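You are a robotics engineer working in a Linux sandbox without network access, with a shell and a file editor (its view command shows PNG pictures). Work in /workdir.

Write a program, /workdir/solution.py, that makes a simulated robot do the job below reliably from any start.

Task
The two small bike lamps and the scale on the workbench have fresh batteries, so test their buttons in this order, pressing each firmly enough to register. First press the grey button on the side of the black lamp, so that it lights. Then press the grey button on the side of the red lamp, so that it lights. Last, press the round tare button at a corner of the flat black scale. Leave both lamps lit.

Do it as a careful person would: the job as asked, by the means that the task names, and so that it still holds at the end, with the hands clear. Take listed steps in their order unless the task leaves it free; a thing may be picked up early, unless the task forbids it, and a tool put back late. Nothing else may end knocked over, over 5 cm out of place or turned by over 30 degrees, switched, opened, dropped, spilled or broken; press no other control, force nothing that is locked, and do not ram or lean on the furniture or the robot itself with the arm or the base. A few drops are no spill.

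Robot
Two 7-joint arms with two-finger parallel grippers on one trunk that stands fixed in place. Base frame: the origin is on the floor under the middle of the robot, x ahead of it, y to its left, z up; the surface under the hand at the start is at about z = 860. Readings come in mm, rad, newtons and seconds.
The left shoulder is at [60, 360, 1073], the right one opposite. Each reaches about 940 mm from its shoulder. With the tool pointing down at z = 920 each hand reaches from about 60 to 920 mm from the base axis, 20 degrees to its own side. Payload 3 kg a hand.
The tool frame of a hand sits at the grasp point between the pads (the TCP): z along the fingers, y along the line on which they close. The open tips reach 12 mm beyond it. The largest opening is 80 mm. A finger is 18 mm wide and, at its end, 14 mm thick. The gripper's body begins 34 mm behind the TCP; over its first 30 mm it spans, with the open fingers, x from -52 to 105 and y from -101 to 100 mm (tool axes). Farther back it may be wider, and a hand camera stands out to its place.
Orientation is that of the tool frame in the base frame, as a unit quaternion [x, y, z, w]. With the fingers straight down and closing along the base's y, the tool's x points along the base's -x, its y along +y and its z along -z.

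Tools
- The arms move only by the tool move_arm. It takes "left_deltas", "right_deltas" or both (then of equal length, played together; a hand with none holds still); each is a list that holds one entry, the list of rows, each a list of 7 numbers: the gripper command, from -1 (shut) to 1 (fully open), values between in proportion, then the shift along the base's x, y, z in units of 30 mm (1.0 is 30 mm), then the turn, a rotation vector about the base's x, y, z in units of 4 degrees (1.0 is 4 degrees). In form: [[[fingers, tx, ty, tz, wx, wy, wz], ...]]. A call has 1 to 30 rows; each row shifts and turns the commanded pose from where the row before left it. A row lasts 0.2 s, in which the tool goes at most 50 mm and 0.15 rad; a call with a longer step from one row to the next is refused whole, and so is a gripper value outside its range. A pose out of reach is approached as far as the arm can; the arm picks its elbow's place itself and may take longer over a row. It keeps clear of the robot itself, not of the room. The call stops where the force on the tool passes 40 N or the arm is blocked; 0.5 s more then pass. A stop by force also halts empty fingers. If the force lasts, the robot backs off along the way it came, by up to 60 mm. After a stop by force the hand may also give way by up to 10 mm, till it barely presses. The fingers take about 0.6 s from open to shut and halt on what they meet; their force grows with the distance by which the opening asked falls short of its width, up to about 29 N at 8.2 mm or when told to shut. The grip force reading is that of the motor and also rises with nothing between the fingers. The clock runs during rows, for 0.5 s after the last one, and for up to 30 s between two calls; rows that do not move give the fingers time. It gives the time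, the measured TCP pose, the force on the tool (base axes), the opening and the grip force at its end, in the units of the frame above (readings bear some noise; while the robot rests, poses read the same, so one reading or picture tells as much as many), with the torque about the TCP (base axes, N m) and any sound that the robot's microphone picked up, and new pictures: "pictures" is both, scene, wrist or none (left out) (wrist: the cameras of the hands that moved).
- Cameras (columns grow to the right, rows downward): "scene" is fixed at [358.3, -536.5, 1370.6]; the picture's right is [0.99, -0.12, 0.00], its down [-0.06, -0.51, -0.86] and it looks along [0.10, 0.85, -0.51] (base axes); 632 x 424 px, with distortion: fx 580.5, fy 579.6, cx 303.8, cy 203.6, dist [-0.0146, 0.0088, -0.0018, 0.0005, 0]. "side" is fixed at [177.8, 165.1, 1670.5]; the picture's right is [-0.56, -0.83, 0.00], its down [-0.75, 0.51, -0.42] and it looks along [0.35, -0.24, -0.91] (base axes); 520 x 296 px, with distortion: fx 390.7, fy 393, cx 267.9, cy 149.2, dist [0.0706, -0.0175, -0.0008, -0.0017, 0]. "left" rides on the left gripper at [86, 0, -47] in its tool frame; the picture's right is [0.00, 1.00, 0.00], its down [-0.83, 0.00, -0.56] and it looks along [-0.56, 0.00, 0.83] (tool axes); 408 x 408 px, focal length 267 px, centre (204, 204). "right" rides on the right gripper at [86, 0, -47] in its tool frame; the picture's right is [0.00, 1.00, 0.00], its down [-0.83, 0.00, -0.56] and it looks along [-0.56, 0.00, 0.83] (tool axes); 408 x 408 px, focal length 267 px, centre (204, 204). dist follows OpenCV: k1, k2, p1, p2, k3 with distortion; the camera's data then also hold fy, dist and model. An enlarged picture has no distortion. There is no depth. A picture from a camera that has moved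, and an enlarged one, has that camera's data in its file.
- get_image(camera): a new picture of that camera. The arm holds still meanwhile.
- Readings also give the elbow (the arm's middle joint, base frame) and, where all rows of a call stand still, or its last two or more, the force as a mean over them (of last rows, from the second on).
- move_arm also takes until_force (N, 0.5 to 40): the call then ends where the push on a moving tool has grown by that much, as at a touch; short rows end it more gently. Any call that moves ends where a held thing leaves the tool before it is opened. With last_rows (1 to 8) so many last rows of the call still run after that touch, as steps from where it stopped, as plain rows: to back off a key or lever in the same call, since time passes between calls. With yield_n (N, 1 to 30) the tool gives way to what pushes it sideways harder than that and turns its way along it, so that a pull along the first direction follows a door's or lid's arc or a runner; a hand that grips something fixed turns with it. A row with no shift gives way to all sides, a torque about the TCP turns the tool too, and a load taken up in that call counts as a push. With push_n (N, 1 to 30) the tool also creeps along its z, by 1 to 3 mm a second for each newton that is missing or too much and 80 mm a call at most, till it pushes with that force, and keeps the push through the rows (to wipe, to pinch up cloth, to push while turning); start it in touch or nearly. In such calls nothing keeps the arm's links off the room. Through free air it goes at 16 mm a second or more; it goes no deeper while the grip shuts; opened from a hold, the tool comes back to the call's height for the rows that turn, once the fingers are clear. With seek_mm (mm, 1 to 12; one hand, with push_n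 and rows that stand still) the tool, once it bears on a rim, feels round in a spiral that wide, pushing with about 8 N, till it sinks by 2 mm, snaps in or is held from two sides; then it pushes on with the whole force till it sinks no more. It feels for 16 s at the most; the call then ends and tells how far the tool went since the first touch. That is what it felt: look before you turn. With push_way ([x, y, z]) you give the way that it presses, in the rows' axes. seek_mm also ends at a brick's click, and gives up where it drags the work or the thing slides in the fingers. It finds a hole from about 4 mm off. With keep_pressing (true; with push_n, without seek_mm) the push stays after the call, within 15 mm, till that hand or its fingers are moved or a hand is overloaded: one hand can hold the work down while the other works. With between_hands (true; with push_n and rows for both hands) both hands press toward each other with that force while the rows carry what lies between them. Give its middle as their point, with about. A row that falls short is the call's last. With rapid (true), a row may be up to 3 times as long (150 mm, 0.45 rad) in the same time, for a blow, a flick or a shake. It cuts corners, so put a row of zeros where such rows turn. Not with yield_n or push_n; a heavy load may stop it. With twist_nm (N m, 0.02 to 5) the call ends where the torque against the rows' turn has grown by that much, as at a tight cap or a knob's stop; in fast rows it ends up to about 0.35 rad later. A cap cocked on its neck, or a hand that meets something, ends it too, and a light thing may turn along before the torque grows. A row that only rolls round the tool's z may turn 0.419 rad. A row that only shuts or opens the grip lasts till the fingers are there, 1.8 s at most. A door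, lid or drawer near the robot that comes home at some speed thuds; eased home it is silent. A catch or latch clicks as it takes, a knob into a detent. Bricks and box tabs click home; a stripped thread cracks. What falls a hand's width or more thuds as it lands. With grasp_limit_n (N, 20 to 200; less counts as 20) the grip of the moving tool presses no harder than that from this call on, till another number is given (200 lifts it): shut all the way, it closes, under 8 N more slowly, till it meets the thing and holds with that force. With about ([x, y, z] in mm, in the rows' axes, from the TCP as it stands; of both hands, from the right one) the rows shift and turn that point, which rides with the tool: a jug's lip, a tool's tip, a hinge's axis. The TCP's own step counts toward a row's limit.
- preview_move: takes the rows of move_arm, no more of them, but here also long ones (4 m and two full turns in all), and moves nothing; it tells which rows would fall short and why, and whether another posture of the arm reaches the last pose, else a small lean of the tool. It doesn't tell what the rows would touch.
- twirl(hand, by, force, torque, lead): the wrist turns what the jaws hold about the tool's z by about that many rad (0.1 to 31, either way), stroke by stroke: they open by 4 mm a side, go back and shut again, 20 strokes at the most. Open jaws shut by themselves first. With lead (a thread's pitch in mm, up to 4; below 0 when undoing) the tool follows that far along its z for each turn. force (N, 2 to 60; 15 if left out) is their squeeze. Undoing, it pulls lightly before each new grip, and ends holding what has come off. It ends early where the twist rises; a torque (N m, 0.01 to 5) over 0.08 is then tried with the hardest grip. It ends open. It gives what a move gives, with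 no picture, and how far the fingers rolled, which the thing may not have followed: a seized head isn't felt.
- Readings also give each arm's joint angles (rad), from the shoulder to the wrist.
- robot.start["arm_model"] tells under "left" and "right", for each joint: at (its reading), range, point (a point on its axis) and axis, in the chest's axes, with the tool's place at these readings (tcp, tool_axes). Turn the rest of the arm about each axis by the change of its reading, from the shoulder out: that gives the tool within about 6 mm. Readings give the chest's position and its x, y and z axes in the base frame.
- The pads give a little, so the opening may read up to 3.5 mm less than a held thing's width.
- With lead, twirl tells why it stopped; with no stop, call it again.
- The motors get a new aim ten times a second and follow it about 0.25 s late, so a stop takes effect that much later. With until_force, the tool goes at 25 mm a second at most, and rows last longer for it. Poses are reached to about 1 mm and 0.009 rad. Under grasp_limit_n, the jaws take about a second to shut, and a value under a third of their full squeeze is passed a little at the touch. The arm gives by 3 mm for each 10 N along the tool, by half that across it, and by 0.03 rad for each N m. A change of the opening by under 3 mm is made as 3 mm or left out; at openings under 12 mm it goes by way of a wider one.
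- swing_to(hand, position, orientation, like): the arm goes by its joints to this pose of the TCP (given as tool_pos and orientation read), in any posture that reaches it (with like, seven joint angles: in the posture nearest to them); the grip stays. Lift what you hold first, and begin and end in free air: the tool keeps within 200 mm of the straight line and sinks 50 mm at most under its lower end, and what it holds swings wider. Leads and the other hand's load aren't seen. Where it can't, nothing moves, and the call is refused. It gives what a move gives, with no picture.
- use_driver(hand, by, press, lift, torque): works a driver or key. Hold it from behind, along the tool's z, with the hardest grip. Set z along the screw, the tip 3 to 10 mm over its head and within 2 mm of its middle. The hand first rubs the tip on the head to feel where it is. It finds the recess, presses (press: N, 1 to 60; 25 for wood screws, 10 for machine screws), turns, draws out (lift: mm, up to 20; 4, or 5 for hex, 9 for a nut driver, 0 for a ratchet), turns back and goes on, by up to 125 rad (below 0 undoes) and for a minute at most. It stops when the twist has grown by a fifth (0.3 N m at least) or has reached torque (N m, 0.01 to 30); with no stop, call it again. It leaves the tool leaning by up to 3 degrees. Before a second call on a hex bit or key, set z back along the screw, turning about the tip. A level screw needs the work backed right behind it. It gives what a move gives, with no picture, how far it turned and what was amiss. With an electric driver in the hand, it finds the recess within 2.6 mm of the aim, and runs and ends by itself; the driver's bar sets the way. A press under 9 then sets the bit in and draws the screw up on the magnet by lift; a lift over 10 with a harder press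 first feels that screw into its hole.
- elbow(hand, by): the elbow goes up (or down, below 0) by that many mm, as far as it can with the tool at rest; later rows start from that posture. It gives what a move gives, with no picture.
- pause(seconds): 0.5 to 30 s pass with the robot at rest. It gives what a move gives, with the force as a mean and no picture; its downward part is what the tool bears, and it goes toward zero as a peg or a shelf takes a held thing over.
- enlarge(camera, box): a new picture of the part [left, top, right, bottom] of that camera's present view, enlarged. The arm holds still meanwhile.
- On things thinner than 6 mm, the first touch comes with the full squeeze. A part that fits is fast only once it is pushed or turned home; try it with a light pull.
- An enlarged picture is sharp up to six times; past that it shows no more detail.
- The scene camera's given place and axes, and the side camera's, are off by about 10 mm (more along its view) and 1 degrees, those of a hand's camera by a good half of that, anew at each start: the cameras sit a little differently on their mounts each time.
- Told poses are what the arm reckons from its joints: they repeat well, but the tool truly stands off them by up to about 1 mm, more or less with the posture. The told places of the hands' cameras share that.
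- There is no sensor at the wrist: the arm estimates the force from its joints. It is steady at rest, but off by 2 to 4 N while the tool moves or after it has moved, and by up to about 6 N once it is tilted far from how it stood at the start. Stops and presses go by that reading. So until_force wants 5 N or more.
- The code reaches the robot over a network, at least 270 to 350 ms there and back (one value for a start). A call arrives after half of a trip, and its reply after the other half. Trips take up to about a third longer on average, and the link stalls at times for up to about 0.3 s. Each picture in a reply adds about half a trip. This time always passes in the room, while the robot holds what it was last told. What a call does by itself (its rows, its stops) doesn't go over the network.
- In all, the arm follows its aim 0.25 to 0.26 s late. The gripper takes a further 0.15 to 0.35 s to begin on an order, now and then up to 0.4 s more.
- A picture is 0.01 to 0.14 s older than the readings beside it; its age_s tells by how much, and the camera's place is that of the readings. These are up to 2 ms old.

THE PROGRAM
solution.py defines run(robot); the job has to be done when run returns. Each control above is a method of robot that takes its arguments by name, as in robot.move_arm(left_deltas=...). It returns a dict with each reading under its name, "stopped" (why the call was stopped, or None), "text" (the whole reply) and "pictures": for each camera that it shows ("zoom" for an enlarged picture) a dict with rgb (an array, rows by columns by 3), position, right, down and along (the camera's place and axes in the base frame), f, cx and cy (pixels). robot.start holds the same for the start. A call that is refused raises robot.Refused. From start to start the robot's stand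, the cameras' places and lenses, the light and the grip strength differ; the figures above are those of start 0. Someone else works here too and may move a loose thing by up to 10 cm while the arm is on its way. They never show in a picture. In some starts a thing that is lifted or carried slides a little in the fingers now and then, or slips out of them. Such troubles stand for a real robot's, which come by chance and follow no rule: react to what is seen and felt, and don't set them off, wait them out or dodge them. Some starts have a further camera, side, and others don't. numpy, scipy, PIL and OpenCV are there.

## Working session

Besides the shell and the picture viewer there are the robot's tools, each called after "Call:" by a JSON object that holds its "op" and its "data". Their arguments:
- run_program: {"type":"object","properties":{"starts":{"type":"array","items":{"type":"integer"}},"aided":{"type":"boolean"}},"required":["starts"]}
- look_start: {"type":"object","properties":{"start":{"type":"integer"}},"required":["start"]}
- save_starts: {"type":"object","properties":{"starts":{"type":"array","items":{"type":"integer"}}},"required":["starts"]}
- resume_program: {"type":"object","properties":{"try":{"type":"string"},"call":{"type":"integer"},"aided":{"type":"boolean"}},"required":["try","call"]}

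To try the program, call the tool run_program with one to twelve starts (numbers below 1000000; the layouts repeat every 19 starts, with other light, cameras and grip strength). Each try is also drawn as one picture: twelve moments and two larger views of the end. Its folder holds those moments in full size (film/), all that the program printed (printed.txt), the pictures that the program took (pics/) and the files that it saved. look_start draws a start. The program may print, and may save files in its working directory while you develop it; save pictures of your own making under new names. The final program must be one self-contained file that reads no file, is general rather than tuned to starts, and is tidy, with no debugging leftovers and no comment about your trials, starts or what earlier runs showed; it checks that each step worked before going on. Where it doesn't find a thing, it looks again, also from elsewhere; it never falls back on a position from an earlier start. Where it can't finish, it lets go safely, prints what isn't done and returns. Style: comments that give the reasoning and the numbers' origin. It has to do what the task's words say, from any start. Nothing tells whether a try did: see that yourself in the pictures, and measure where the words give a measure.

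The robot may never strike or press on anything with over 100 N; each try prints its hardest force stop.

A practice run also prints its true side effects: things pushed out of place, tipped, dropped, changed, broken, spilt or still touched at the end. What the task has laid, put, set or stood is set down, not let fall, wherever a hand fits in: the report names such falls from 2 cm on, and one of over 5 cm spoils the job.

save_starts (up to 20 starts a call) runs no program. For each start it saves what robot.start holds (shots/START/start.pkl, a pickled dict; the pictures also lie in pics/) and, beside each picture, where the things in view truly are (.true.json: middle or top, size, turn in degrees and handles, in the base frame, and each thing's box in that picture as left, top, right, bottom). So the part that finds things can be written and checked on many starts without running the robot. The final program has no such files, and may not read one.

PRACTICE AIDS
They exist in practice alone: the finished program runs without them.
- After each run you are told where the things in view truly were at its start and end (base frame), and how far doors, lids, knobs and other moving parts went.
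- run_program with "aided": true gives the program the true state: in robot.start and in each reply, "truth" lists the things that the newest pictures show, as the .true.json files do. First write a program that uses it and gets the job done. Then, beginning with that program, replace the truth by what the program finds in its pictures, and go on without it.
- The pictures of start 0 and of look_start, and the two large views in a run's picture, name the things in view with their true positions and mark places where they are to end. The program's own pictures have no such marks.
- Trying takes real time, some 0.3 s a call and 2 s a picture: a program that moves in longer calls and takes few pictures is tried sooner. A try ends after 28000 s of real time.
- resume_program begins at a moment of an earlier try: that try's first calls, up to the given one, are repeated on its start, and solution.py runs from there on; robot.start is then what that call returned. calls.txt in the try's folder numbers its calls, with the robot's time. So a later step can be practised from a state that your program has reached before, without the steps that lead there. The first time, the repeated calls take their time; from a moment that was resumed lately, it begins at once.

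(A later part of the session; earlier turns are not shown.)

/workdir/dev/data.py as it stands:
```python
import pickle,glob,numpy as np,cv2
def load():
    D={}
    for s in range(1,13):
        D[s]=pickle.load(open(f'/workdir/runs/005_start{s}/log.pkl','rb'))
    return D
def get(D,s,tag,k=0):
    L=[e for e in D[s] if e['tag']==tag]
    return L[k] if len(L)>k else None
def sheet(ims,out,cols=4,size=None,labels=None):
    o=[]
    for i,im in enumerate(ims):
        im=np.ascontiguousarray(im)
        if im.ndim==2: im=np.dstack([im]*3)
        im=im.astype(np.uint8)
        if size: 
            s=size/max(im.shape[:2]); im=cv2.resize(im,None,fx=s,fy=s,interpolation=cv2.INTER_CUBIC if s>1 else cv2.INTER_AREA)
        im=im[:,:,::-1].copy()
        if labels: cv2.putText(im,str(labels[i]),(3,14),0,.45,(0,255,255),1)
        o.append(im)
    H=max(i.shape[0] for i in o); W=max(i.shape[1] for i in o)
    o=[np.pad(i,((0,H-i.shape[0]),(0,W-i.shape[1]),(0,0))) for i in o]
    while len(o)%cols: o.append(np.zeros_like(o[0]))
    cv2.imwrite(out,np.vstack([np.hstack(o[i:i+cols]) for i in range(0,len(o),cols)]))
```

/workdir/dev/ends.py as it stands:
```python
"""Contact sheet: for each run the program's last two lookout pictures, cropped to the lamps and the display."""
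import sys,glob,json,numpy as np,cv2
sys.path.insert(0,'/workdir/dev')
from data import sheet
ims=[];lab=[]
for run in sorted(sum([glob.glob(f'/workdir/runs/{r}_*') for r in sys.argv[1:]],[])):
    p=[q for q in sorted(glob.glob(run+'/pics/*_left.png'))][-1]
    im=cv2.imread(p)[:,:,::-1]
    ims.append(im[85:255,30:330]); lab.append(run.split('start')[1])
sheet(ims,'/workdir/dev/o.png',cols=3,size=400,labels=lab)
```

Call:
{"op": "run_program", "data": {"starts": [101,2202,30303,40414,505,60616,7707,80818,909,111210,121311,131412]}}

```text
start 101: the program ran to its end; ended at 116 s after 49 calls; force stops 0; side effects: none; picture: runs/027_start101/film.png
truly, at the start (base frame, mm): front lamp button middle [555.0, 50.0, 912.0], slid to -0.0 (shut 0.0, open 2.0); kitchen scale tare button middle [544.0, 165.0, 879.0], slid to -0.0 (shut 0.0, open 2.0); rear bike lamp middle [619.0, -90.0, 904.0], turned -90.0 degrees; brake lever screw middle [723.0, 369.0, 881.0], turned to 0.0 degrees (shut -720.0, open 760.0); kitchen scale middle [630.0, 220.0, 869.0], turned -90.0 degrees; cleaning brush middle [795.0, -90.0, 877.0], turned -5.0 degrees; sanding block middle [800.0, -190.0, 875.0], turned 0.0 degrees; brake lever arm middle [725.0, 307.0, 867.0], turned to -0.0 degrees (shut 0.0, open 32.0); brake lever middle [738.0, 373.0, 868.0], turned -164.0 degrees; front bike lamp middle [579.0, 50.0, 904.0], turned -90.0 degrees; degreaser bottle cap middle [960.0, -50.0, 1043.0], turned -96.0 degrees; sponge middle [790.0, 0.0, 876.0]; grease tin middle [785.0, -310.0, 871.0], turned -90.0 degrees; stem bolt middle [799.0, 483.0, 905.0], turned to 0.0 degrees (shut -720.0, open 760.0); nut middle [895.0, -195.0, 864.0], turned 10.0 degrees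; rack clamp bolt middle [859.0, 316.0, 879.0], turned to 0.0 degrees (shut -720.0, open 760.0)
truly, at the end (base frame, mm): front lamp button middle [552.0, 50.0, 912.0], slid to -0.0 (shut 0.0, open 2.0); rear lamp button middle [594.0, -91.0, 912.0], slid to -0.0 (shut 0.0, open 2.0); kitchen scale tare button middle [544.0, 165.0, 879.0], slid to -0.0 (shut 0.0, open 2.0); brake lever screw middle [723.0, 369.0, 881.0], turned to 0.0 degrees (shut -720.0, open 760.0); kitchen scale middle [630.0, 220.0, 869.0], turned -90.0 degrees; brake lever middle [738.0, 373.0, 868.0], turned -164.0 degrees; paint brush middle [755.0, -510.0, 868.0], turned -86.0 degrees; brake lever arm middle [725.0, 307.0, 867.0], turned to -0.0 degrees (shut 0.0, open 32.0)
truly, parts that move: front lamp button slides from 0 (shut) to 2 (open) mm: -0 at the start, -0 to 2 on the way, -0 at the end; kitchen scale tare button slides from 0 (shut) to 2 (open) mm: -0 at the start, -0 to 1.6 on the way, -0 at the end; brake lever screw turns from -720 (shut) to 760 (open) degrees: 0 at the start, 0 to 0 on the way, 0 at the end; brake lever arm turns from 0 (shut) to 32 (open) degrees: -0 at the start, -0 to -0 on the way, -0 at the end; stem bolt turns from -720 (shut) to 760 (open) degrees: 0 at the start, 0 to 0 on the way, 0 at the end; rack clamp bolt turns from -720 (shut) to 760 (open) degrees: 0 at the start, 0 to 0 on the way, 0 at the end; rear lamp button slides from 0 (shut) to 2 (open) mm: -0 at the start, -0 to 2 on the way, -0 at the end; tube drawer slides from 0 (shut) to 340 (open) mm: 0 at the start, 0 to 0 on the way, 0 at the end

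start 2202: the program ran to its end; ended at 136 s after 62 calls; force stops 0; side effects: none; picture: runs/027_start2202/film.png
truly, at the start (base frame, mm): front lamp button middle [605.0, 0.0, 912.0], slid to -0.0 (shut 0.0, open 2.0); rear lamp button middle [645.0, -140.0, 912.0], slid to -0.0 (shut 0.0, open 2.0); kitchen scale tare button middle [594.0, 115.0, 879.0], slid to -0.0 (shut 0.0, open 2.0); kitchen scale middle [680.0, 170.0, 869.0], turned -90.0 degrees; brake lever arm middle [775.0, 257.0, 867.0], turned to -0.0 degrees (shut 0.0, open 32.0); brake lever screw middle [773.0, 319.0, 881.0], turned to 0.0 degrees (shut -720.0, open 760.0); front bike lamp middle [629.0, 0.0, 904.0], turned -90.0 degrees; brake lever middle [788.0, 323.0, 868.0], turned -164.0 degrees; rear bike lamp middle [669.0, -140.0, 904.0], turned -90.0 degrees; rack clamp bolt middle [909.0, 266.0, 879.0], turned to 0.0 degrees (shut -720.0, open 760.0); rack clamp middle [899.0, 282.0, 867.0], turned -60.0 degrees; handlebar stem middle [836.0, 494.0, 880.0], turned -78.0 degrees; tube drawer middle [691.0, 30.0, 734.0], slid to 0.0 (shut 0.0, open 340.0); sponge middle [840.0, -50.0, 876.0]
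truly, at the end (base frame, mm): front lamp button middle [599.0, 0.0, 912.0], slid to -0.0 (shut 0.0, open 2.0); rear lamp button middle [642.0, -140.0, 912.0], slid to -0.0 (shut 0.0, open 2.0); kitchen scale tare button middle [594.0, 115.0, 879.0], slid to -0.0 (shut 0.0, open 2.0)
truly, parts that move: front lamp button slides from 0 (shut) to 2 (open) mm: -0 at the start, -0 to 2 on the way, -0 at the end; rear lamp button slides from 0 (shut) to 2 (open) mm: -0 at the start, -0 to 2 on the way, -0 at the end; kitchen scale tare button slides from 0 (shut) to 2 (open) mm: -0 at the start, -0 to 1.7 on the way, -0 at the end; brake lever arm turns from 0 (shut) to 32 (open) degrees: -0 at the start, -0 to -0 on the way, -0 at the end; brake lever screw turns from -720 (shut) to 760 (open) degrees: 0 at the start, 0 to 0 on the way, 0 at the end; rack clamp bolt turns from -720 (shut) to 760 (open) degrees: 0 at the start, 0 to 0 on the way, 0 at the end; tube drawer slides from 0 (shut) to 340 (open) mm: 0 at the start, 0 to 0 on the way, 0 at the end
Attempt 1: the black lamp did not light.

start 30303: the program ran to its end; ended at 119 s after 49 calls; force stops 0; side effects: none; picture: runs/027_start30303/film.png
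truly, at the start (base frame, mm): front lamp button middle [605.0, 0.0, 912.0], slid to -0.0 (shut 0.0, open 2.0); rear lamp button middle [645.0, -140.0, 912.0], slid to -0.0 (shut 0.0, open 2.0); kitchen scale tare button middle [594.0, 115.0, 879.0], slid to -0.0 (shut 0.0, open 2.0); rear bike lamp middle [669.0, -140.0, 904.0], turned -90.0 degrees; front bike lamp middle [629.0, 0.0, 904.0], turned -90.0 degrees; kitchen scale middle [680.0, 170.0, 869.0], turned -90.0 degrees; cleaning brush middle [845.0, -140.0, 877.0], turned -5.0 degrees; sanding block middle [850.0, -240.0, 875.0], turned 0.0 degrees; brake lever screw middle [773.0, 319.0, 881.0], turned to 0.0 degrees (shut -720.0, open 760.0); brake lever arm middle [775.0, 257.0, 867.0], turned to -0.0 degrees (shut 0.0, open 32.0); sponge middle [840.0, -50.0, 876.0]; brake lever middle [788.0, 323.0, 868.0], turned -164.0 degrees; grease tin middle [835.0, -360.0, 871.0], turned -90.0 degrees; tube drawer middle [691.0, 30.0, 734.0], slid to 0.0 (shut 0.0, open 340.0)
truly, at the end (base frame, mm): front lamp button middle [602.0, 0.0, 912.0], slid to -0.0 (shut 0.0, open 2.0); rear lamp button middle [642.0, -140.0, 912.0], slid to -0.0 (shut 0.0, open 2.0); kitchen scale tare button middle [594.0, 115.0, 879.0], slid to -0.0 (shut 0.0, open 2.0)
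truly, parts that move: front lamp button slides from 0 (shut) to 2 (open) mm: -0 at the start, -0 to 2 on the way, -0 at the end; rear lamp button slides from 0 (shut) to 2 (open) mm: -0 at the start, -0 to 2 on the way, -0 at the end; kitchen scale tare button slides from 0 (shut) to 2 (open) mm: -0 at the start, -0 to 1.5 on the way, -0 at the end; brake lever screw turns from -720 (shut) to 760 (open) degrees: 0 at the start, 0 to 0 on the way, 0 at the end; brake lever arm turns from 0 (shut) to 32 (open) degrees: -0 at the start, -0 to -0 on the way, -0 at the end; tube drawer slides from 0 (shut) to 340 (open) mm: 0 at the start, 0 to 0 on the way, 0 at the end; rack clamp bolt turns from -720 (shut) to 760 (open) degrees: 0 at the start, 0 to 0 on the way, 0 at the end

start 40414: the program ran to its end; ended at 115 s after 49 calls; force stops 0; side effects: none; picture: runs/027_start40414/film.png
truly, at the start (base frame, mm): front lamp button middle [605.0, -50.0, 912.0], slid to -0.0 (shut 0.0, open 2.0); rear lamp button middle [645.0, -190.0, 912.0], slid to -0.0 (shut 0.0, open 2.0); kitchen scale tare button middle [594.0, 65.0, 879.0], slid to -0.0 (shut 0.0, open 2.0); kitchen scale middle [680.0, 120.0, 869.0], turned -90.0 degrees; front bike lamp middle [629.0, -50.0, 904.0], turned -90.0 degrees; brake lever arm middle [775.0, 207.0, 867.0], turned to -0.0 degrees (shut 0.0, open 32.0); brake lever screw middle [773.0, 269.0, 881.0], turned to 0.0 degrees (shut -720.0, open 760.0); brake lever middle [788.0, 274.0, 868.0], turned -164.0 degrees; rear bike lamp middle [669.0, -190.0, 904.0], turned -90.0 degrees; rack clamp bolt middle [908.0, 217.0, 879.0], turned to 0.0 degrees (shut -720.0, open 760.0); rack clamp middle [899.0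, 233.0, 867.0], turned -60.0 degrees; stem bolt middle [849.0, 383.0, 905.0], turned to 0.0 degrees (shut -720.0, open 760.0); sponge middle [840.0, -100.0, 876.0]; tube drawer middle [691.0, -20.0, 734.0], slid to 0.0 (shut 0.0, open 340.0); grease tin middle [835.0, -410.0, 871.0], turned -90.0 degrees; sanding block middle [850.0, -290.0, 875.0], turned 0.0 degrees
truly, at the end (base frame, mm): front lamp button middle [603.0, -50.0, 912.0], slid to -0.0 (shut 0.0, open 2.0); rear lamp button middle [643.0, -190.0, 912.0], slid to -0.0 (shut 0.0, open 2.0); kitchen scale tare button middle [594.0, 65.0, 879.0], slid to -0.0 (shut 0.0, open 2.0); rear bike lamp middle [667.0, -190.0, 904.0], turned -90.0 degrees
truly, parts that move: front lamp button slides from 0 (shut) to 2 (open) mm: -0 at the start, -0 to 2 on the way, -0 at the end; rear lamp button slides from 0 (shut) to 2 (open) mm: -0 at the start, -0 to 2 on the way, -0 at the end; kitchen scale tare button slides from 0 (shut) to 2 (open) mm: -0 at the start, -0 to 1.6 on the way, -0 at the end; brake lever arm turns from 0 (shut) to 32 (open) degrees: -0 at the start, -0 to -0 on the way, -0 at the end; brake lever screw turns from -720 (shut) to 760 (open) degrees: 0 at the start, 0 to 0 on the way, 0 at the end; rack clamp bolt turns from -720 (shut) to 760 (open) degrees: 0 at the start, 0 to 0 on the way, 0 at the end; stem bolt turns from -720 (shut) to 760 (open) degrees: 0 at the start, 0 to 0 on the way, 0 at the end; tube drawer slides from 0 (shut) to 340 (open) mm: 0 at the start, 0 to 0 on the way, 0 at the end

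start 505: the program ran to its end; ended at 113 s after 49 calls; force stops 0; side effects: none; picture: runs/027_start505/film.png
truly, at the start (base frame, mm): rear lamp button middle [645.0, -140.0, 912.0], slid to -0.0 (shut 0.0, open 2.0); kitchen scale tare button middle [594.0, 115.0, 879.0], slid to -0.0 (shut 0.0, open 2.0); kitchen scale middle [680.0, 170.0, 869.0], turned -90.0 degrees; brake lever screw middle [773.0, 319.0, 881.0], turned to 0.0 degrees (shut -720.0, open 760.0); rear bike lamp middle [669.0, -140.0, 904.0], turned -90.0 degrees; brake lever arm middle [775.0, 257.0, 867.0], turned to -0.0 degrees (shut 0.0, open 32.0); brake lever middle [788.0, 323.0, 868.0], turned -164.0 degrees; stem bolt middle [849.0, 433.0, 905.0], turned to 0.0 degrees (shut -720.0, open 760.0); grease tin middle [835.0, -360.0, 871.0], turned -90.0 degrees; front bike lamp middle [629.0, 0.0, 904.0], turned -90.0 degrees; sanding block middle [850.0, -240.0, 875.0], turned 0.0 degrees; handlebar stem middle [836.0, 494.0, 880.0], turned -78.0 degrees; rack clamp middle [899.0, 282.0, 867.0], turned -60.0 degrees; rack clamp bolt middle [909.0, 266.0, 879.0], turned to 0.0 degrees (shut -720.0, open 760.0); cleaning brush middle [845.0, -140.0, 877.0], turned -5.0 degrees; paint brush middle [805.0, -560.0, 868.0], turned -86.0 degrees
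truly, at the end (base frame, mm): front lamp button middle [603.0, 0.0, 912.0], slid to -0.0 (shut 0.0, open 2.0); rear lamp button middle [645.0, -140.0, 912.0], slid to -0.0 (shut 0.0, open 2.0); kitchen scale tare button middle [594.0, 115.0, 879.0], slid to -0.0 (shut 0.0, open 2.0)
truly, parts that move: rear lamp button slides from 0 (shut) to 2 (open) mm: -0 at the start, -0 to 2 on the way, -0 at the end; kitchen scale tare button slides from 0 (shut) to 2 (open) mm: -0 at the start, -0 to 1.6 on the way, -0 at the end; brake lever screw turns from -720 (shut) to 760 (open) degrees: 0 at the start, 0 to 0 on the way, 0 at the end; brake lever arm turns from 0 (shut) to 32 (open) degrees: -0 at the start, -0 to -0 on the way, -0 at the end; stem bolt turns from -720 (shut) to 760 (open) degrees: 0 at the start, 0 to 0 on the way, 0 at the end; rack clamp bolt turns from -720 (shut) to 760 (open) degrees: 0 at the start, 0 to 0 on the way, 0 at the end; rag drawer slides from 0 (shut) to 340 (open) mm: 0 at the start, 0 to 0 on the way, 0 at the end; front lamp button slides from 0 (shut) to 2 (open) mm: -0 at the start, -0 to 2 on the way, -0 at the end

start 60616: the program ran to its end; ended at 114 s after 49 calls; force stops 0; side effects: none; picture: runs/027_start60616/film.png
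truly, at the start (base frame, mm): rear lamp button middle [595.0, -90.0, 912.0], slid to -0.0 (shut 0.0, open 2.0); kitchen scale tare button middle [544.0, 165.0, 879.0], slid to -0.0 (shut 0.0, open 2.0); rear bike lamp middle [619.0, -90.0, 904.0], turned -90.0 degrees; kitchen scale middle [630.0, 220.0, 869.0], turned -90.0 degrees; front bike lamp middle [579.0, 50.0, 904.0], turned -90.0 degrees; brake lever screw middle [723.0, 369.0, 881.0], turned to 0.0 degrees (shut -720.0, open 760.0); brake lever arm middle [725.0, 307.0, 867.0], turned to -0.0 degrees (shut 0.0, open 32.0); brake lever middle [738.0, 373.0, 868.0], turned -164.0 degrees; sanding block middle [800.0, -190.0, 875.0], turned 0.0 degrees; cleaning brush middle [795.0, -90.0, 877.0], turned -5.0 degrees; grease tin middle [785.0, -310.0, 871.0], turned -90.0 degrees; sponge middle [790.0, 0.0, 876.0]; rack clamp middle [849.0, 332.0, 867.0], turned -60.0 degrees; rack clamp bolt middle [859.0, 316.0, 879.0], turned to 0.0 degrees (shut -720.0, open 760.0); handlebar stem middle [786.0, 544.0, 880.0], turned -78.0 degrees; nut middle [895.0, -195.0, 864.0], turned 10.0 degrees
truly, at the end (base frame, mm): front lamp button middle [553.0, 50.0, 912.0], slid to -0.0 (shut 0.0, open 2.0); rear lamp button middle [592.0, -90.0, 912.0], slid to -0.0 (shut 0.0, open 2.0); kitchen scale tare button middle [544.0, 165.0, 879.0], slid to -0.0 (shut 0.0, open 2.0); brake lever screw middle [723.0, 369.0, 881.0], turned to 0.0 degrees (shut -720.0, open 760.0); kitchen scale middle [630.0, 220.0, 869.0], turned -90.0 degrees; brake lever middle [738.0, 373.0, 868.0], turned -164.0 degrees; paint brush middle [755.0, -510.0, 868.0], turned -86.0 degrees; brake lever arm middle [725.0, 307.0, 867.0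], turned to -0.0 degrees (shut 0.0, open 32.0)
truly, parts that move: rear lamp button slides from 0 (shut) to 2 (open) mm: -0 at the start, -0 to 2 on the way, -0 at the end; kitchen scale tare button slides from 0 (shut) to 2 (open) mm: -0 at the start, -0 to 1.6 on the way, -0 at the end; brake lever screw turns from -720 (shut) to 760 (open) degrees: 0 at the start, 0 to 0 on the way, 0 at the end; brake lever arm turns from 0 (shut) to 32 (open) degrees: -0 at the start, -0 to -0 on the way, -0 at the end; rack clamp bolt turns from -720 (shut) to 760 (open) degrees: 0 at the start, 0 to 0 on the way, 0 at the end; tube drawer slides from 0 (shut) to 340 (open) mm: 0 at the start, 0 to 0 on the way, 0 at the end; front lamp button slides from 0 (shut) to 2 (open) mm: -0 at the start, -0 to 2 on the way, -0 at the end

start 7707: the program ran to its end; ended at 113 s after 49 calls; force stops 0; side effects: none; picture: runs/027_start7707/film.png
truly, at the start (base frame, mm): front lamp button middle [605.0, -50.0, 912.0], slid to -0.0 (shut 0.0, open 2.0); rear lamp button middle [645.0, -190.0, 912.0], slid to -0.0 (shut 0.0, open 2.0); kitchen scale tare button middle [594.0, 65.0, 879.0], slid to -0.0 (shut 0.0, open 2.0); kitchen scale middle [680.0, 120.0, 869.0], turned -90.0 degrees; rear bike lamp middle [669.0, -190.0, 904.0], turned -90.0 degrees; front bike lamp middle [629.0, -50.0, 904.0], turned -90.0 degrees; brake lever arm middle [775.0, 207.0, 867.0], turned to -0.0 degrees (shut 0.0, open 32.0); brake lever screw middle [773.0, 269.0, 881.0], turned to 0.0 degrees (shut -720.0, open 760.0); brake lever middle [788.0, 274.0, 868.0], turned -164.0 degrees; rack clamp bolt middle [908.0, 217.0, 879.0], turned to 0.0 degrees (shut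 -720.0, open 760.0); rack clamp middle [899.0, 233.0, 867.0], turned -60.0 degrees; tube drawer middle [691.0, -20.0, 734.0], slid to 0.0 (shut 0.0, open 340.0); cleaning brush middle [845.0, -190.0, 877.0], turned -5.0 degrees; sanding block middle [850.0, -290.0, 875.0], turned 0.0 degrees; grease tin middle [835.0, -410.0, 871.0], turned -90.0 degrees; sponge middle [840.0, -100.0, 876.0]
truly, at the end (base frame, mm): front lamp button middle [603.0, -51.0, 912.0], slid to -0.0 (shut 0.0, open 2.0); rear lamp button middle [644.0, -191.0, 912.0], slid to -0.0 (shut 0.0, open 2.0); kitchen scale tare button middle [594.0, 65.0, 879.0], slid to -0.0 (shut 0.0, open 2.0); rear bike lamp middle [668.0, -190.0, 904.0], turned -90.0 degrees
truly, parts that move: front lamp button slides from 0 (shut) to 2 (open) mm: -0 at the start, -0 to 2 on the way, -0 at the end; rear lamp button slides from 0 (shut) to 2 (open) mm: -0 at the start, -0 to 2 on the way, -0 at the end; kitchen scale tare button slides from 0 (shut) to 2 (open) mm: -0 at the start, -0 to 1.6 on the way, -0 at the end; brake lever arm turns from 0 (shut) to 32 (open) degrees: -0 at the start, -0 to -0 on the way, -0 at the end; brake lever screw turns from -720 (shut) to 760 (open) degrees: 0 at the start, 0 to 0 on the way, 0 at the end; rack clamp bolt turns from -720 (shut) to 760 (open) degrees: 0 at the start, 0 to 0 on the way, 0 at the end; tube drawer slides from 0 (shut) to 340 (open) mm: 0 at the start, 0 to 0 on the way, 0 at the end; rag drawer slides from 0 (shut) to 340 (open) mm: 0 at the start, 0 to 0 on the way, 0 at the end

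start 80818: the program ran to its end; ended at 112 s after 49 calls; force stops 0; side effects: none; picture: runs/027_start80818/film.png
truly, at the start (base frame, mm): front lamp button middle [605.0, 0.0, 912.0], slid to -0.0 (shut 0.0, open 2.0); rear lamp button middle [645.0, -140.0, 912.0], slid to -0.0 (shut 0.0, open 2.0); kitchen scale tare button middle [594.0, 115.0, 879.0], slid to -0.0 (shut 0.0, open 2.0); kitchen scale middle [680.0, 170.0, 869.0], turned -90.0 degrees; front bike lamp middle [629.0, 0.0, 904.0], turned -90.0 degrees; brake lever arm middle [775.0, 257.0, 867.0], turned to -0.0 degrees (shut 0.0, open 32.0); brake lever screw middle [773.0, 319.0, 881.0], turned to 0.0 degrees (shut -720.0, open 760.0); rear bike lamp middle [669.0, -140.0, 904.0], turned -90.0 degrees; brake lever middle [788.0, 323.0, 868.0], turned -164.0 degrees; rack clamp bolt middle [909.0, 266.0, 879.0], turned to 0.0 degrees (shut -720.0, open 760.0); rack clamp middle [899.0, 282.0, 867.0], turned -60.0 degrees; grease tin middle [835.0, -360.0, 871.0], turned -90.0 degrees; stem bolt middle [849.0, 433.0, 905.0], turned to 0.0 degrees (shut -720.0, open 760.0); sanding block middle [850.0, -240.0, 875.0], turned 0.0 degrees; sponge middle [840.0, -50.0, 876.0]; cleaning brush middle [845.0, -140.0, 877.0], turned -5.0 degrees
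truly, at the end (base frame, mm): front lamp button middle [601.0, 0.0, 912.0], slid to -0.0 (shut 0.0, open 2.0); rear lamp button middle [643.0, -140.0, 912.0], slid to -0.0 (shut 0.0, open 2.0); kitchen scale tare button middle [594.0, 115.0, 879.0], slid to -0.0 (shut 0.0, open 2.0)
truly, parts that move: front lamp button slides from 0 (shut) to 2 (open) mm: -0 at the start, -0 to 2 on the way, -0 at the end; rear lamp button slides from 0 (shut) to 2 (open) mm: -0 at the start, -0 to 2 on the way, -0 at the end; kitchen scale tare button slides from 0 (shut) to 2 (open) mm: -0 at the start, -0 to 1.6 on the way, -0 at the end; brake lever arm turns from 0 (shut) to 32 (open) degrees: -0 at the start, -0 to -0 on the way, -0 at the end; brake lever screw turns from -720 (shut) to 760 (open) degrees: 0 at the start, 0 to 0 on the way, 0 at the end; rack clamp bolt turns from -720 (shut) to 760 (open) degrees: 0 at the start, 0 to 0 on the way, 0 at the end; stem bolt turns from -720 (shut) to 760 (open) degrees: 0 at the start, 0 to 0 on the way, 0 at the end; rag drawer slides from 0 (shut) to 340 (open) mm: 0 at the start, 0 to 0 on the way, 0 at the end

start 909: the program ran to its end; ended at 115 s after 49 calls; force stops 0; side effects: none; picture: runs/027_start909/film.png
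truly, at the start (base frame, mm): front lamp button middle [605.0, 0.0, 912.0], slid to -0.0 (shut 0.0, open 2.0); rear lamp button middle [645.0, -140.0, 912.0], slid to -0.0 (shut 0.0, open 2.0); kitchen scale tare button middle [594.0, 115.0, 879.0], slid to -0.0 (shut 0.0, open 2.0); kitchen scale middle [680.0, 170.0, 869.0], turned -90.0 degrees; rear bike lamp middle [669.0, -140.0, 904.0], turned -90.0 degrees; front bike lamp middle [629.0, 0.0, 904.0], turned -90.0 degrees; brake lever screw middle [773.0, 319.0, 881.0], turned to 0.0 degrees (shut -720.0, open 760.0); brake lever arm middle [775.0, 257.0, 867.0], turned to -0.0 degrees (shut 0.0, open 32.0); brake lever middle [788.0, 324.0, 868.0], turned -164.0 degrees
truly, at the end (base frame, mm): front lamp button middle [603.0, 0.0, 912.0], slid to -0.0 (shut 0.0, open 2.0); rear lamp button middle [644.0, -140.0, 912.0], slid to -0.0 (shut 0.0, open 2.0); kitchen scale tare button middle [594.0, 115.0, 879.0], slid to -0.0 (shut 0.0, open 2.0)
truly, parts that move: front lamp button slides from 0 (shut) to 2 (open) mm: -0 at the start, -0 to 2 on the way, -0 at the end; rear lamp button slides from 0 (shut) to 2 (open) mm: -0 at the start, -0 to 2 on the way, -0 at the end; kitchen scale tare button slides from 0 (shut) to 2 (open) mm: -0 at the start, -0 to 1.5 on the way, -0 at the end; brake lever screw turns from -720 (shut) to 760 (open) degrees: 0 at the start, 0 to 0 on the way, 0 at the end; brake lever arm turns from 0 (shut) to 32 (open) degrees: -0 at the start, -0 to -0 on the way, -0 at the end; tube drawer slides from 0 (shut) to 340 (open) mm: 0 at the start, 0 to 0 on the way, 0 at the end; rack clamp bolt turns from -720 (shut) to 760 (open) degrees: 0 at the start, 0 to 0 on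 the way, 0 at the end; rag drawer slides from 0 (shut) to 340 (open) mm: 0 at the start, 0 to 0 on the way, 0 at the end

start 111210: the program ran to its end; ended at 116 s after 49 calls; force stops 0; side effects: none; picture: runs/027_start111210/film.png
truly, at the start (base frame, mm): front lamp button middle [555.0, 50.0, 912.0], slid to -0.0 (shut 0.0, open 2.0); rear lamp button middle [595.0, -90.0, 912.0], slid to -0.0 (shut 0.0, open 2.0); kitchen scale tare button middle [544.0, 165.0, 879.0], slid to -0.0 (shut 0.0, open 2.0); rear bike lamp middle [619.0, -90.0, 904.0], turned -90.0 degrees; sanding block middle [800.0, -190.0, 875.0], turned 0.0 degrees; front bike lamp middle [579.0, 50.0, 904.0], turned -90.0 degrees; kitchen scale middle [630.0, 220.0, 869.0], turned -90.0 degrees; cleaning brush middle [795.0, -90.0, 877.0], turned -5.0 degrees; grease tin middle [785.0, -310.0, 871.0], turned -90.0 degrees; sponge middle [790.0, 0.0, 876.0]; nut middle [895.0, -195.0, 864.0], turned 10.0 degrees; brake lever arm middle [725.0, 307.0, 867.0], turned to -0.0 degrees (shut 0.0, open 32.0); brake lever screw middle [723.0, 369.0, 881.0], turned to 0.0 degrees (shut -720.0, open 760.0); bolt middle [925.0, -150.0, 869.0], turned -30.0 degrees; degreaser bottle cap middle [960.0, -50.0, 1043.0], turned -96.0 degrees; brake lever middle [738.0, 374.0, 868.0], turned -164.0 degrees
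truly, at the end (base frame, mm): front lamp button middle [551.0, 50.0, 912.0], slid to -0.0 (shut 0.0, open 2.0); rear lamp button middle [593.0, -91.0, 912.0], slid to -0.0 (shut 0.0, open 2.0); kitchen scale tare button middle [544.0, 165.0, 879.0], slid to -0.0 (shut 0.0, open 2.0); brake lever screw middle [723.0, 369.0, 881.0], turned to 0.0 degrees (shut -720.0, open 760.0); kitchen scale middle [630.0, 220.0, 869.0], turned -90.0 degrees; brake lever middle [738.0, 374.0, 868.0], turned -164.0 degrees; paint brush middle [755.0, -510.0, 868.0], turned -86.0 degrees; brake lever arm middle [725.0, 307.0, 867.0], turned to -0.0 degrees (shut 0.0, open 32.0)
truly, parts that move: front lamp button slides from 0 (shut) to 2 (open) mm: -0 at the start, -0 to 2 on the way, -0 at the end; rear lamp button slides from 0 (shut) to 2 (open) mm: -0 at the start, -0 to 2 on the way, -0 at the end; kitchen scale tare button slides from 0 (shut) to 2 (open) mm: -0 at the start, -0 to 1.7 on the way, -0 at the end; brake lever arm turns from 0 (shut) to 32 (open) degrees: -0 at the start, -0 to -0 on the way, -0 at the end; brake lever screw turns from -720 (shut) to 760 (open) degrees: 0 at the start, 0 to 0 on the way, 0 at the end; tube drawer slides from 0 (shut) to 340 (open) mm: 0 at the start, 0 to 0 on the way, 0 at the end

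start 121311: the program ran to its end; ended at 110 s after 49 calls; force stops 0; side effects: none; picture: runs/027_start121311/film.png
truly, at the start (base frame, mm): front lamp button middle [605.0, 0.0, 912.0], slid to -0.0 (shut 0.0, open 2.0); rear lamp button middle [645.0, -140.0, 912.0], slid to -0.0 (shut 0.0, open 2.0); kitchen scale tare button middle [594.0, 115.0, 879.0], slid to -0.0 (shut 0.0, open 2.0); kitchen scale middle [680.0, 170.0, 869.0], turned -90.0 degrees; rear bike lamp middle [669.0, -140.0, 904.0], turned -90.0 degrees; front bike lamp middle [629.0, 0.0, 904.0], turned -90.0 degrees; brake lever arm middle [775.0, 257.0, 867.0], turned to -0.0 degrees (shut 0.0, open 32.0); brake lever screw middle [773.0, 319.0, 881.0], turned to 0.0 degrees (shut -720.0, open 760.0); brake lever middle [788.0, 324.0, 868.0], turned -164.0 degrees; grease tin middle [835.0, -360.0, 871.0], turned -90.0 degrees; sanding block middle [850.0, -240.0, 875.0], turned 0.0 degrees; cleaning brush middle [845.0, -140.0, 877.0], turned -5.0 degrees
truly, at the end (base frame, mm): front lamp button middle [601.0, 0.0, 912.0], slid to -0.0 (shut 0.0, open 2.0); rear lamp button middle [643.0, -140.0, 912.0], slid to -0.0 (shut 0.0, open 2.0); kitchen scale tare button middle [594.0, 115.0, 879.0], slid to -0.0 (shut 0.0, open 2.0)
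truly, parts that move: front lamp button slides from 0 (shut) to 2 (open) mm: -0 at the start, -0 to 2 on the way, -0 at the end; rear lamp button slides from 0 (shut) to 2 (open) mm: -0 at the start, -0 to 2 on the way, -0 at the end; kitchen scale tare button slides from 0 (shut) to 2 (open) mm: -0 at the start, -0 to 1.6 on the way, -0 at the end; brake lever arm turns from 0 (shut) to 32 (open) degrees: -0 at the start, -0 to -0 on the way, -0 at the end; brake lever screw turns from -720 (shut) to 760 (open) degrees: 0 at the start, 0 to 0 on the way, 0 at the end; tube drawer slides from 0 (shut) to 340 (open) mm: 0 at the start, 0 to 0 on the way, 0 at the end

start 131412: the program ran to its end; ended at 112 s after 49 calls; force stops 0; side effects: none; picture: runs/027_start131412/film.png
truly, at the start (base frame, mm): front lamp button middle [605.0, 0.0, 912.0], slid to -0.0 (shut 0.0, open 2.0); rear lamp button middle [645.0, -140.0, 912.0], slid to -0.0 (shut 0.0, open 2.0); kitchen scale tare button middle [594.0, 115.0, 879.0], slid to -0.0 (shut 0.0, open 2.0); kitchen scale middle [680.0, 170.0, 869.0], turned -90.0 degrees; brake lever screw middle [773.0, 319.0, 881.0], turned to 0.0 degrees (shut -720.0, open 760.0); brake lever arm middle [775.0, 257.0, 867.0], turned to -0.0 degrees (shut 0.0, open 32.0); brake lever middle [788.0, 323.0, 868.0], turned -164.0 degrees; front bike lamp middle [629.0, 0.0, 904.0], turned -90.0 degrees; rear bike lamp middle [669.0, -140.0, 904.0], turned -90.0 degrees; rack clamp bolt middle [909.0, 266.0, 879.0], turned to 0.0 degrees (shut -720.0, open 760.0); rack clamp middle [899.0, 282.0, 867.0], turned -60.0 degrees; handlebar stem middle [836.0, 494.0, 880.0], turned -78.0 degrees; tube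 drawer middle [691.0, 30.0, 734.0], slid to 0.0 (shut 0.0, open 340.0); sponge middle [840.0, -50.0, 876.0]; sanding block middle [850.0, -240.0, 875.0], turned 0.0 degrees; grease tin middle [835.0, -360.0, 871.0], turned -90.0 degrees
truly, at the end (base frame, mm): front lamp button middle [605.0, 0.0, 912.0], slid to -0.0 (shut 0.0, open 2.0); rear lamp button middle [642.0, -140.0, 912.0], slid to -0.0 (shut 0.0, open 2.0); kitchen scale tare button middle [594.0, 115.0, 879.0], slid to -0.0 (shut 0.0, open 2.0)
truly, parts that move: front lamp button slides from 0 (shut) to 2 (open) mm: -0 at the start, -0 to 2 on the way, -0 at the end; rear lamp button slides from 0 (shut) to 2 (open) mm: -0 at the start, -0 to 2 on the way, -0 at the end; kitchen scale tare button slides from 0 (shut) to 2 (open) mm: -0 at the start, -0 to 1.6 on the way, -0 at the end; brake lever screw turns from -720 (shut) to 760 (open) degrees: 0 at the start, 0 to 0 on the way, 0 at the end; brake lever arm turns from 0 (shut) to 32 (open) degrees: -0 at the start, -0 to -0 on the way, -0 at the end; rack clamp bolt turns from -720 (shut) to 760 (open) degrees: 0 at the start, 0 to 0 on the way, 0 at the end; tube drawer slides from 0 (shut) to 340 (open) mm: 0 at the start, 0 to 0 on the way, 0 at the end
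```

```bash
cd /workdir && sed -i 's/im\[85:255,30:330\]/im[95:265,40:400]/' dev/ends.py && python3 dev/ends.py 027; grep -ci click runs/027_start2202/calls.txt; sed -n 9,16p runs/027_start2202/calls.txt | cut -c1-160; ls runs/027_start2202 runs/027_start2202/pics | tr '\n' ' ' | sed 's/[0-9]*_[a-z]*.json//g'
```

```text
0
9 18.3 s move_arm
10 21.4 s move_arm
11 21.7 s get_image
12 25.4 s move_arm
13 26.5 s move_arm
14 28.1 s move_arm
15 30.6 s move_arm
16 32.6 s move_arm
runs/027_start2202: calls.txt film film.png pics printed.txt solution.py  runs/027_start2202/pics:  000_left.png  000_right.png  000_scene.png  000_side.png  003_left.png  005_right.png  007_left.png  010_left.png  014_left.png  022_left.png  024_left.png  027_left.png  031_left.png  038_left.png  042_right.png  045_right.png  049_right.png  056_right.png  060_left.png  063_left.png  072_left.png  074_left.png  078_right.png 
```

View /workdir/dev/o.png

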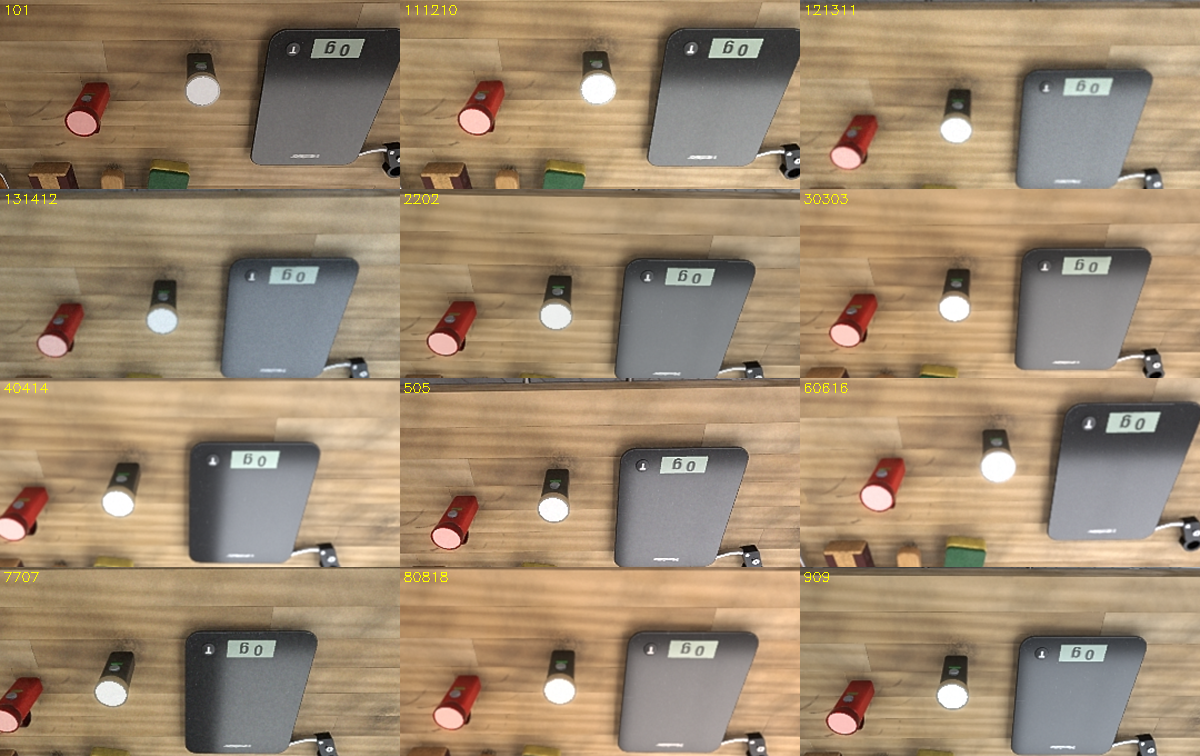

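```bash
cd /workdir && python3 - <<'EOF'
import sys,cv2
sys.path.insert(0,'dev')
from data import sheet
L=['010','022','038']
sheet([cv2.imread(f'runs/027_start2202/pics/{n}_left.png')[:,:,::-1] for n in L],'dev/o2.png',cols=3,size=260,labels=['before','after pinch 1','after pinch 2'])
EOF
```

```text
(no output)
```

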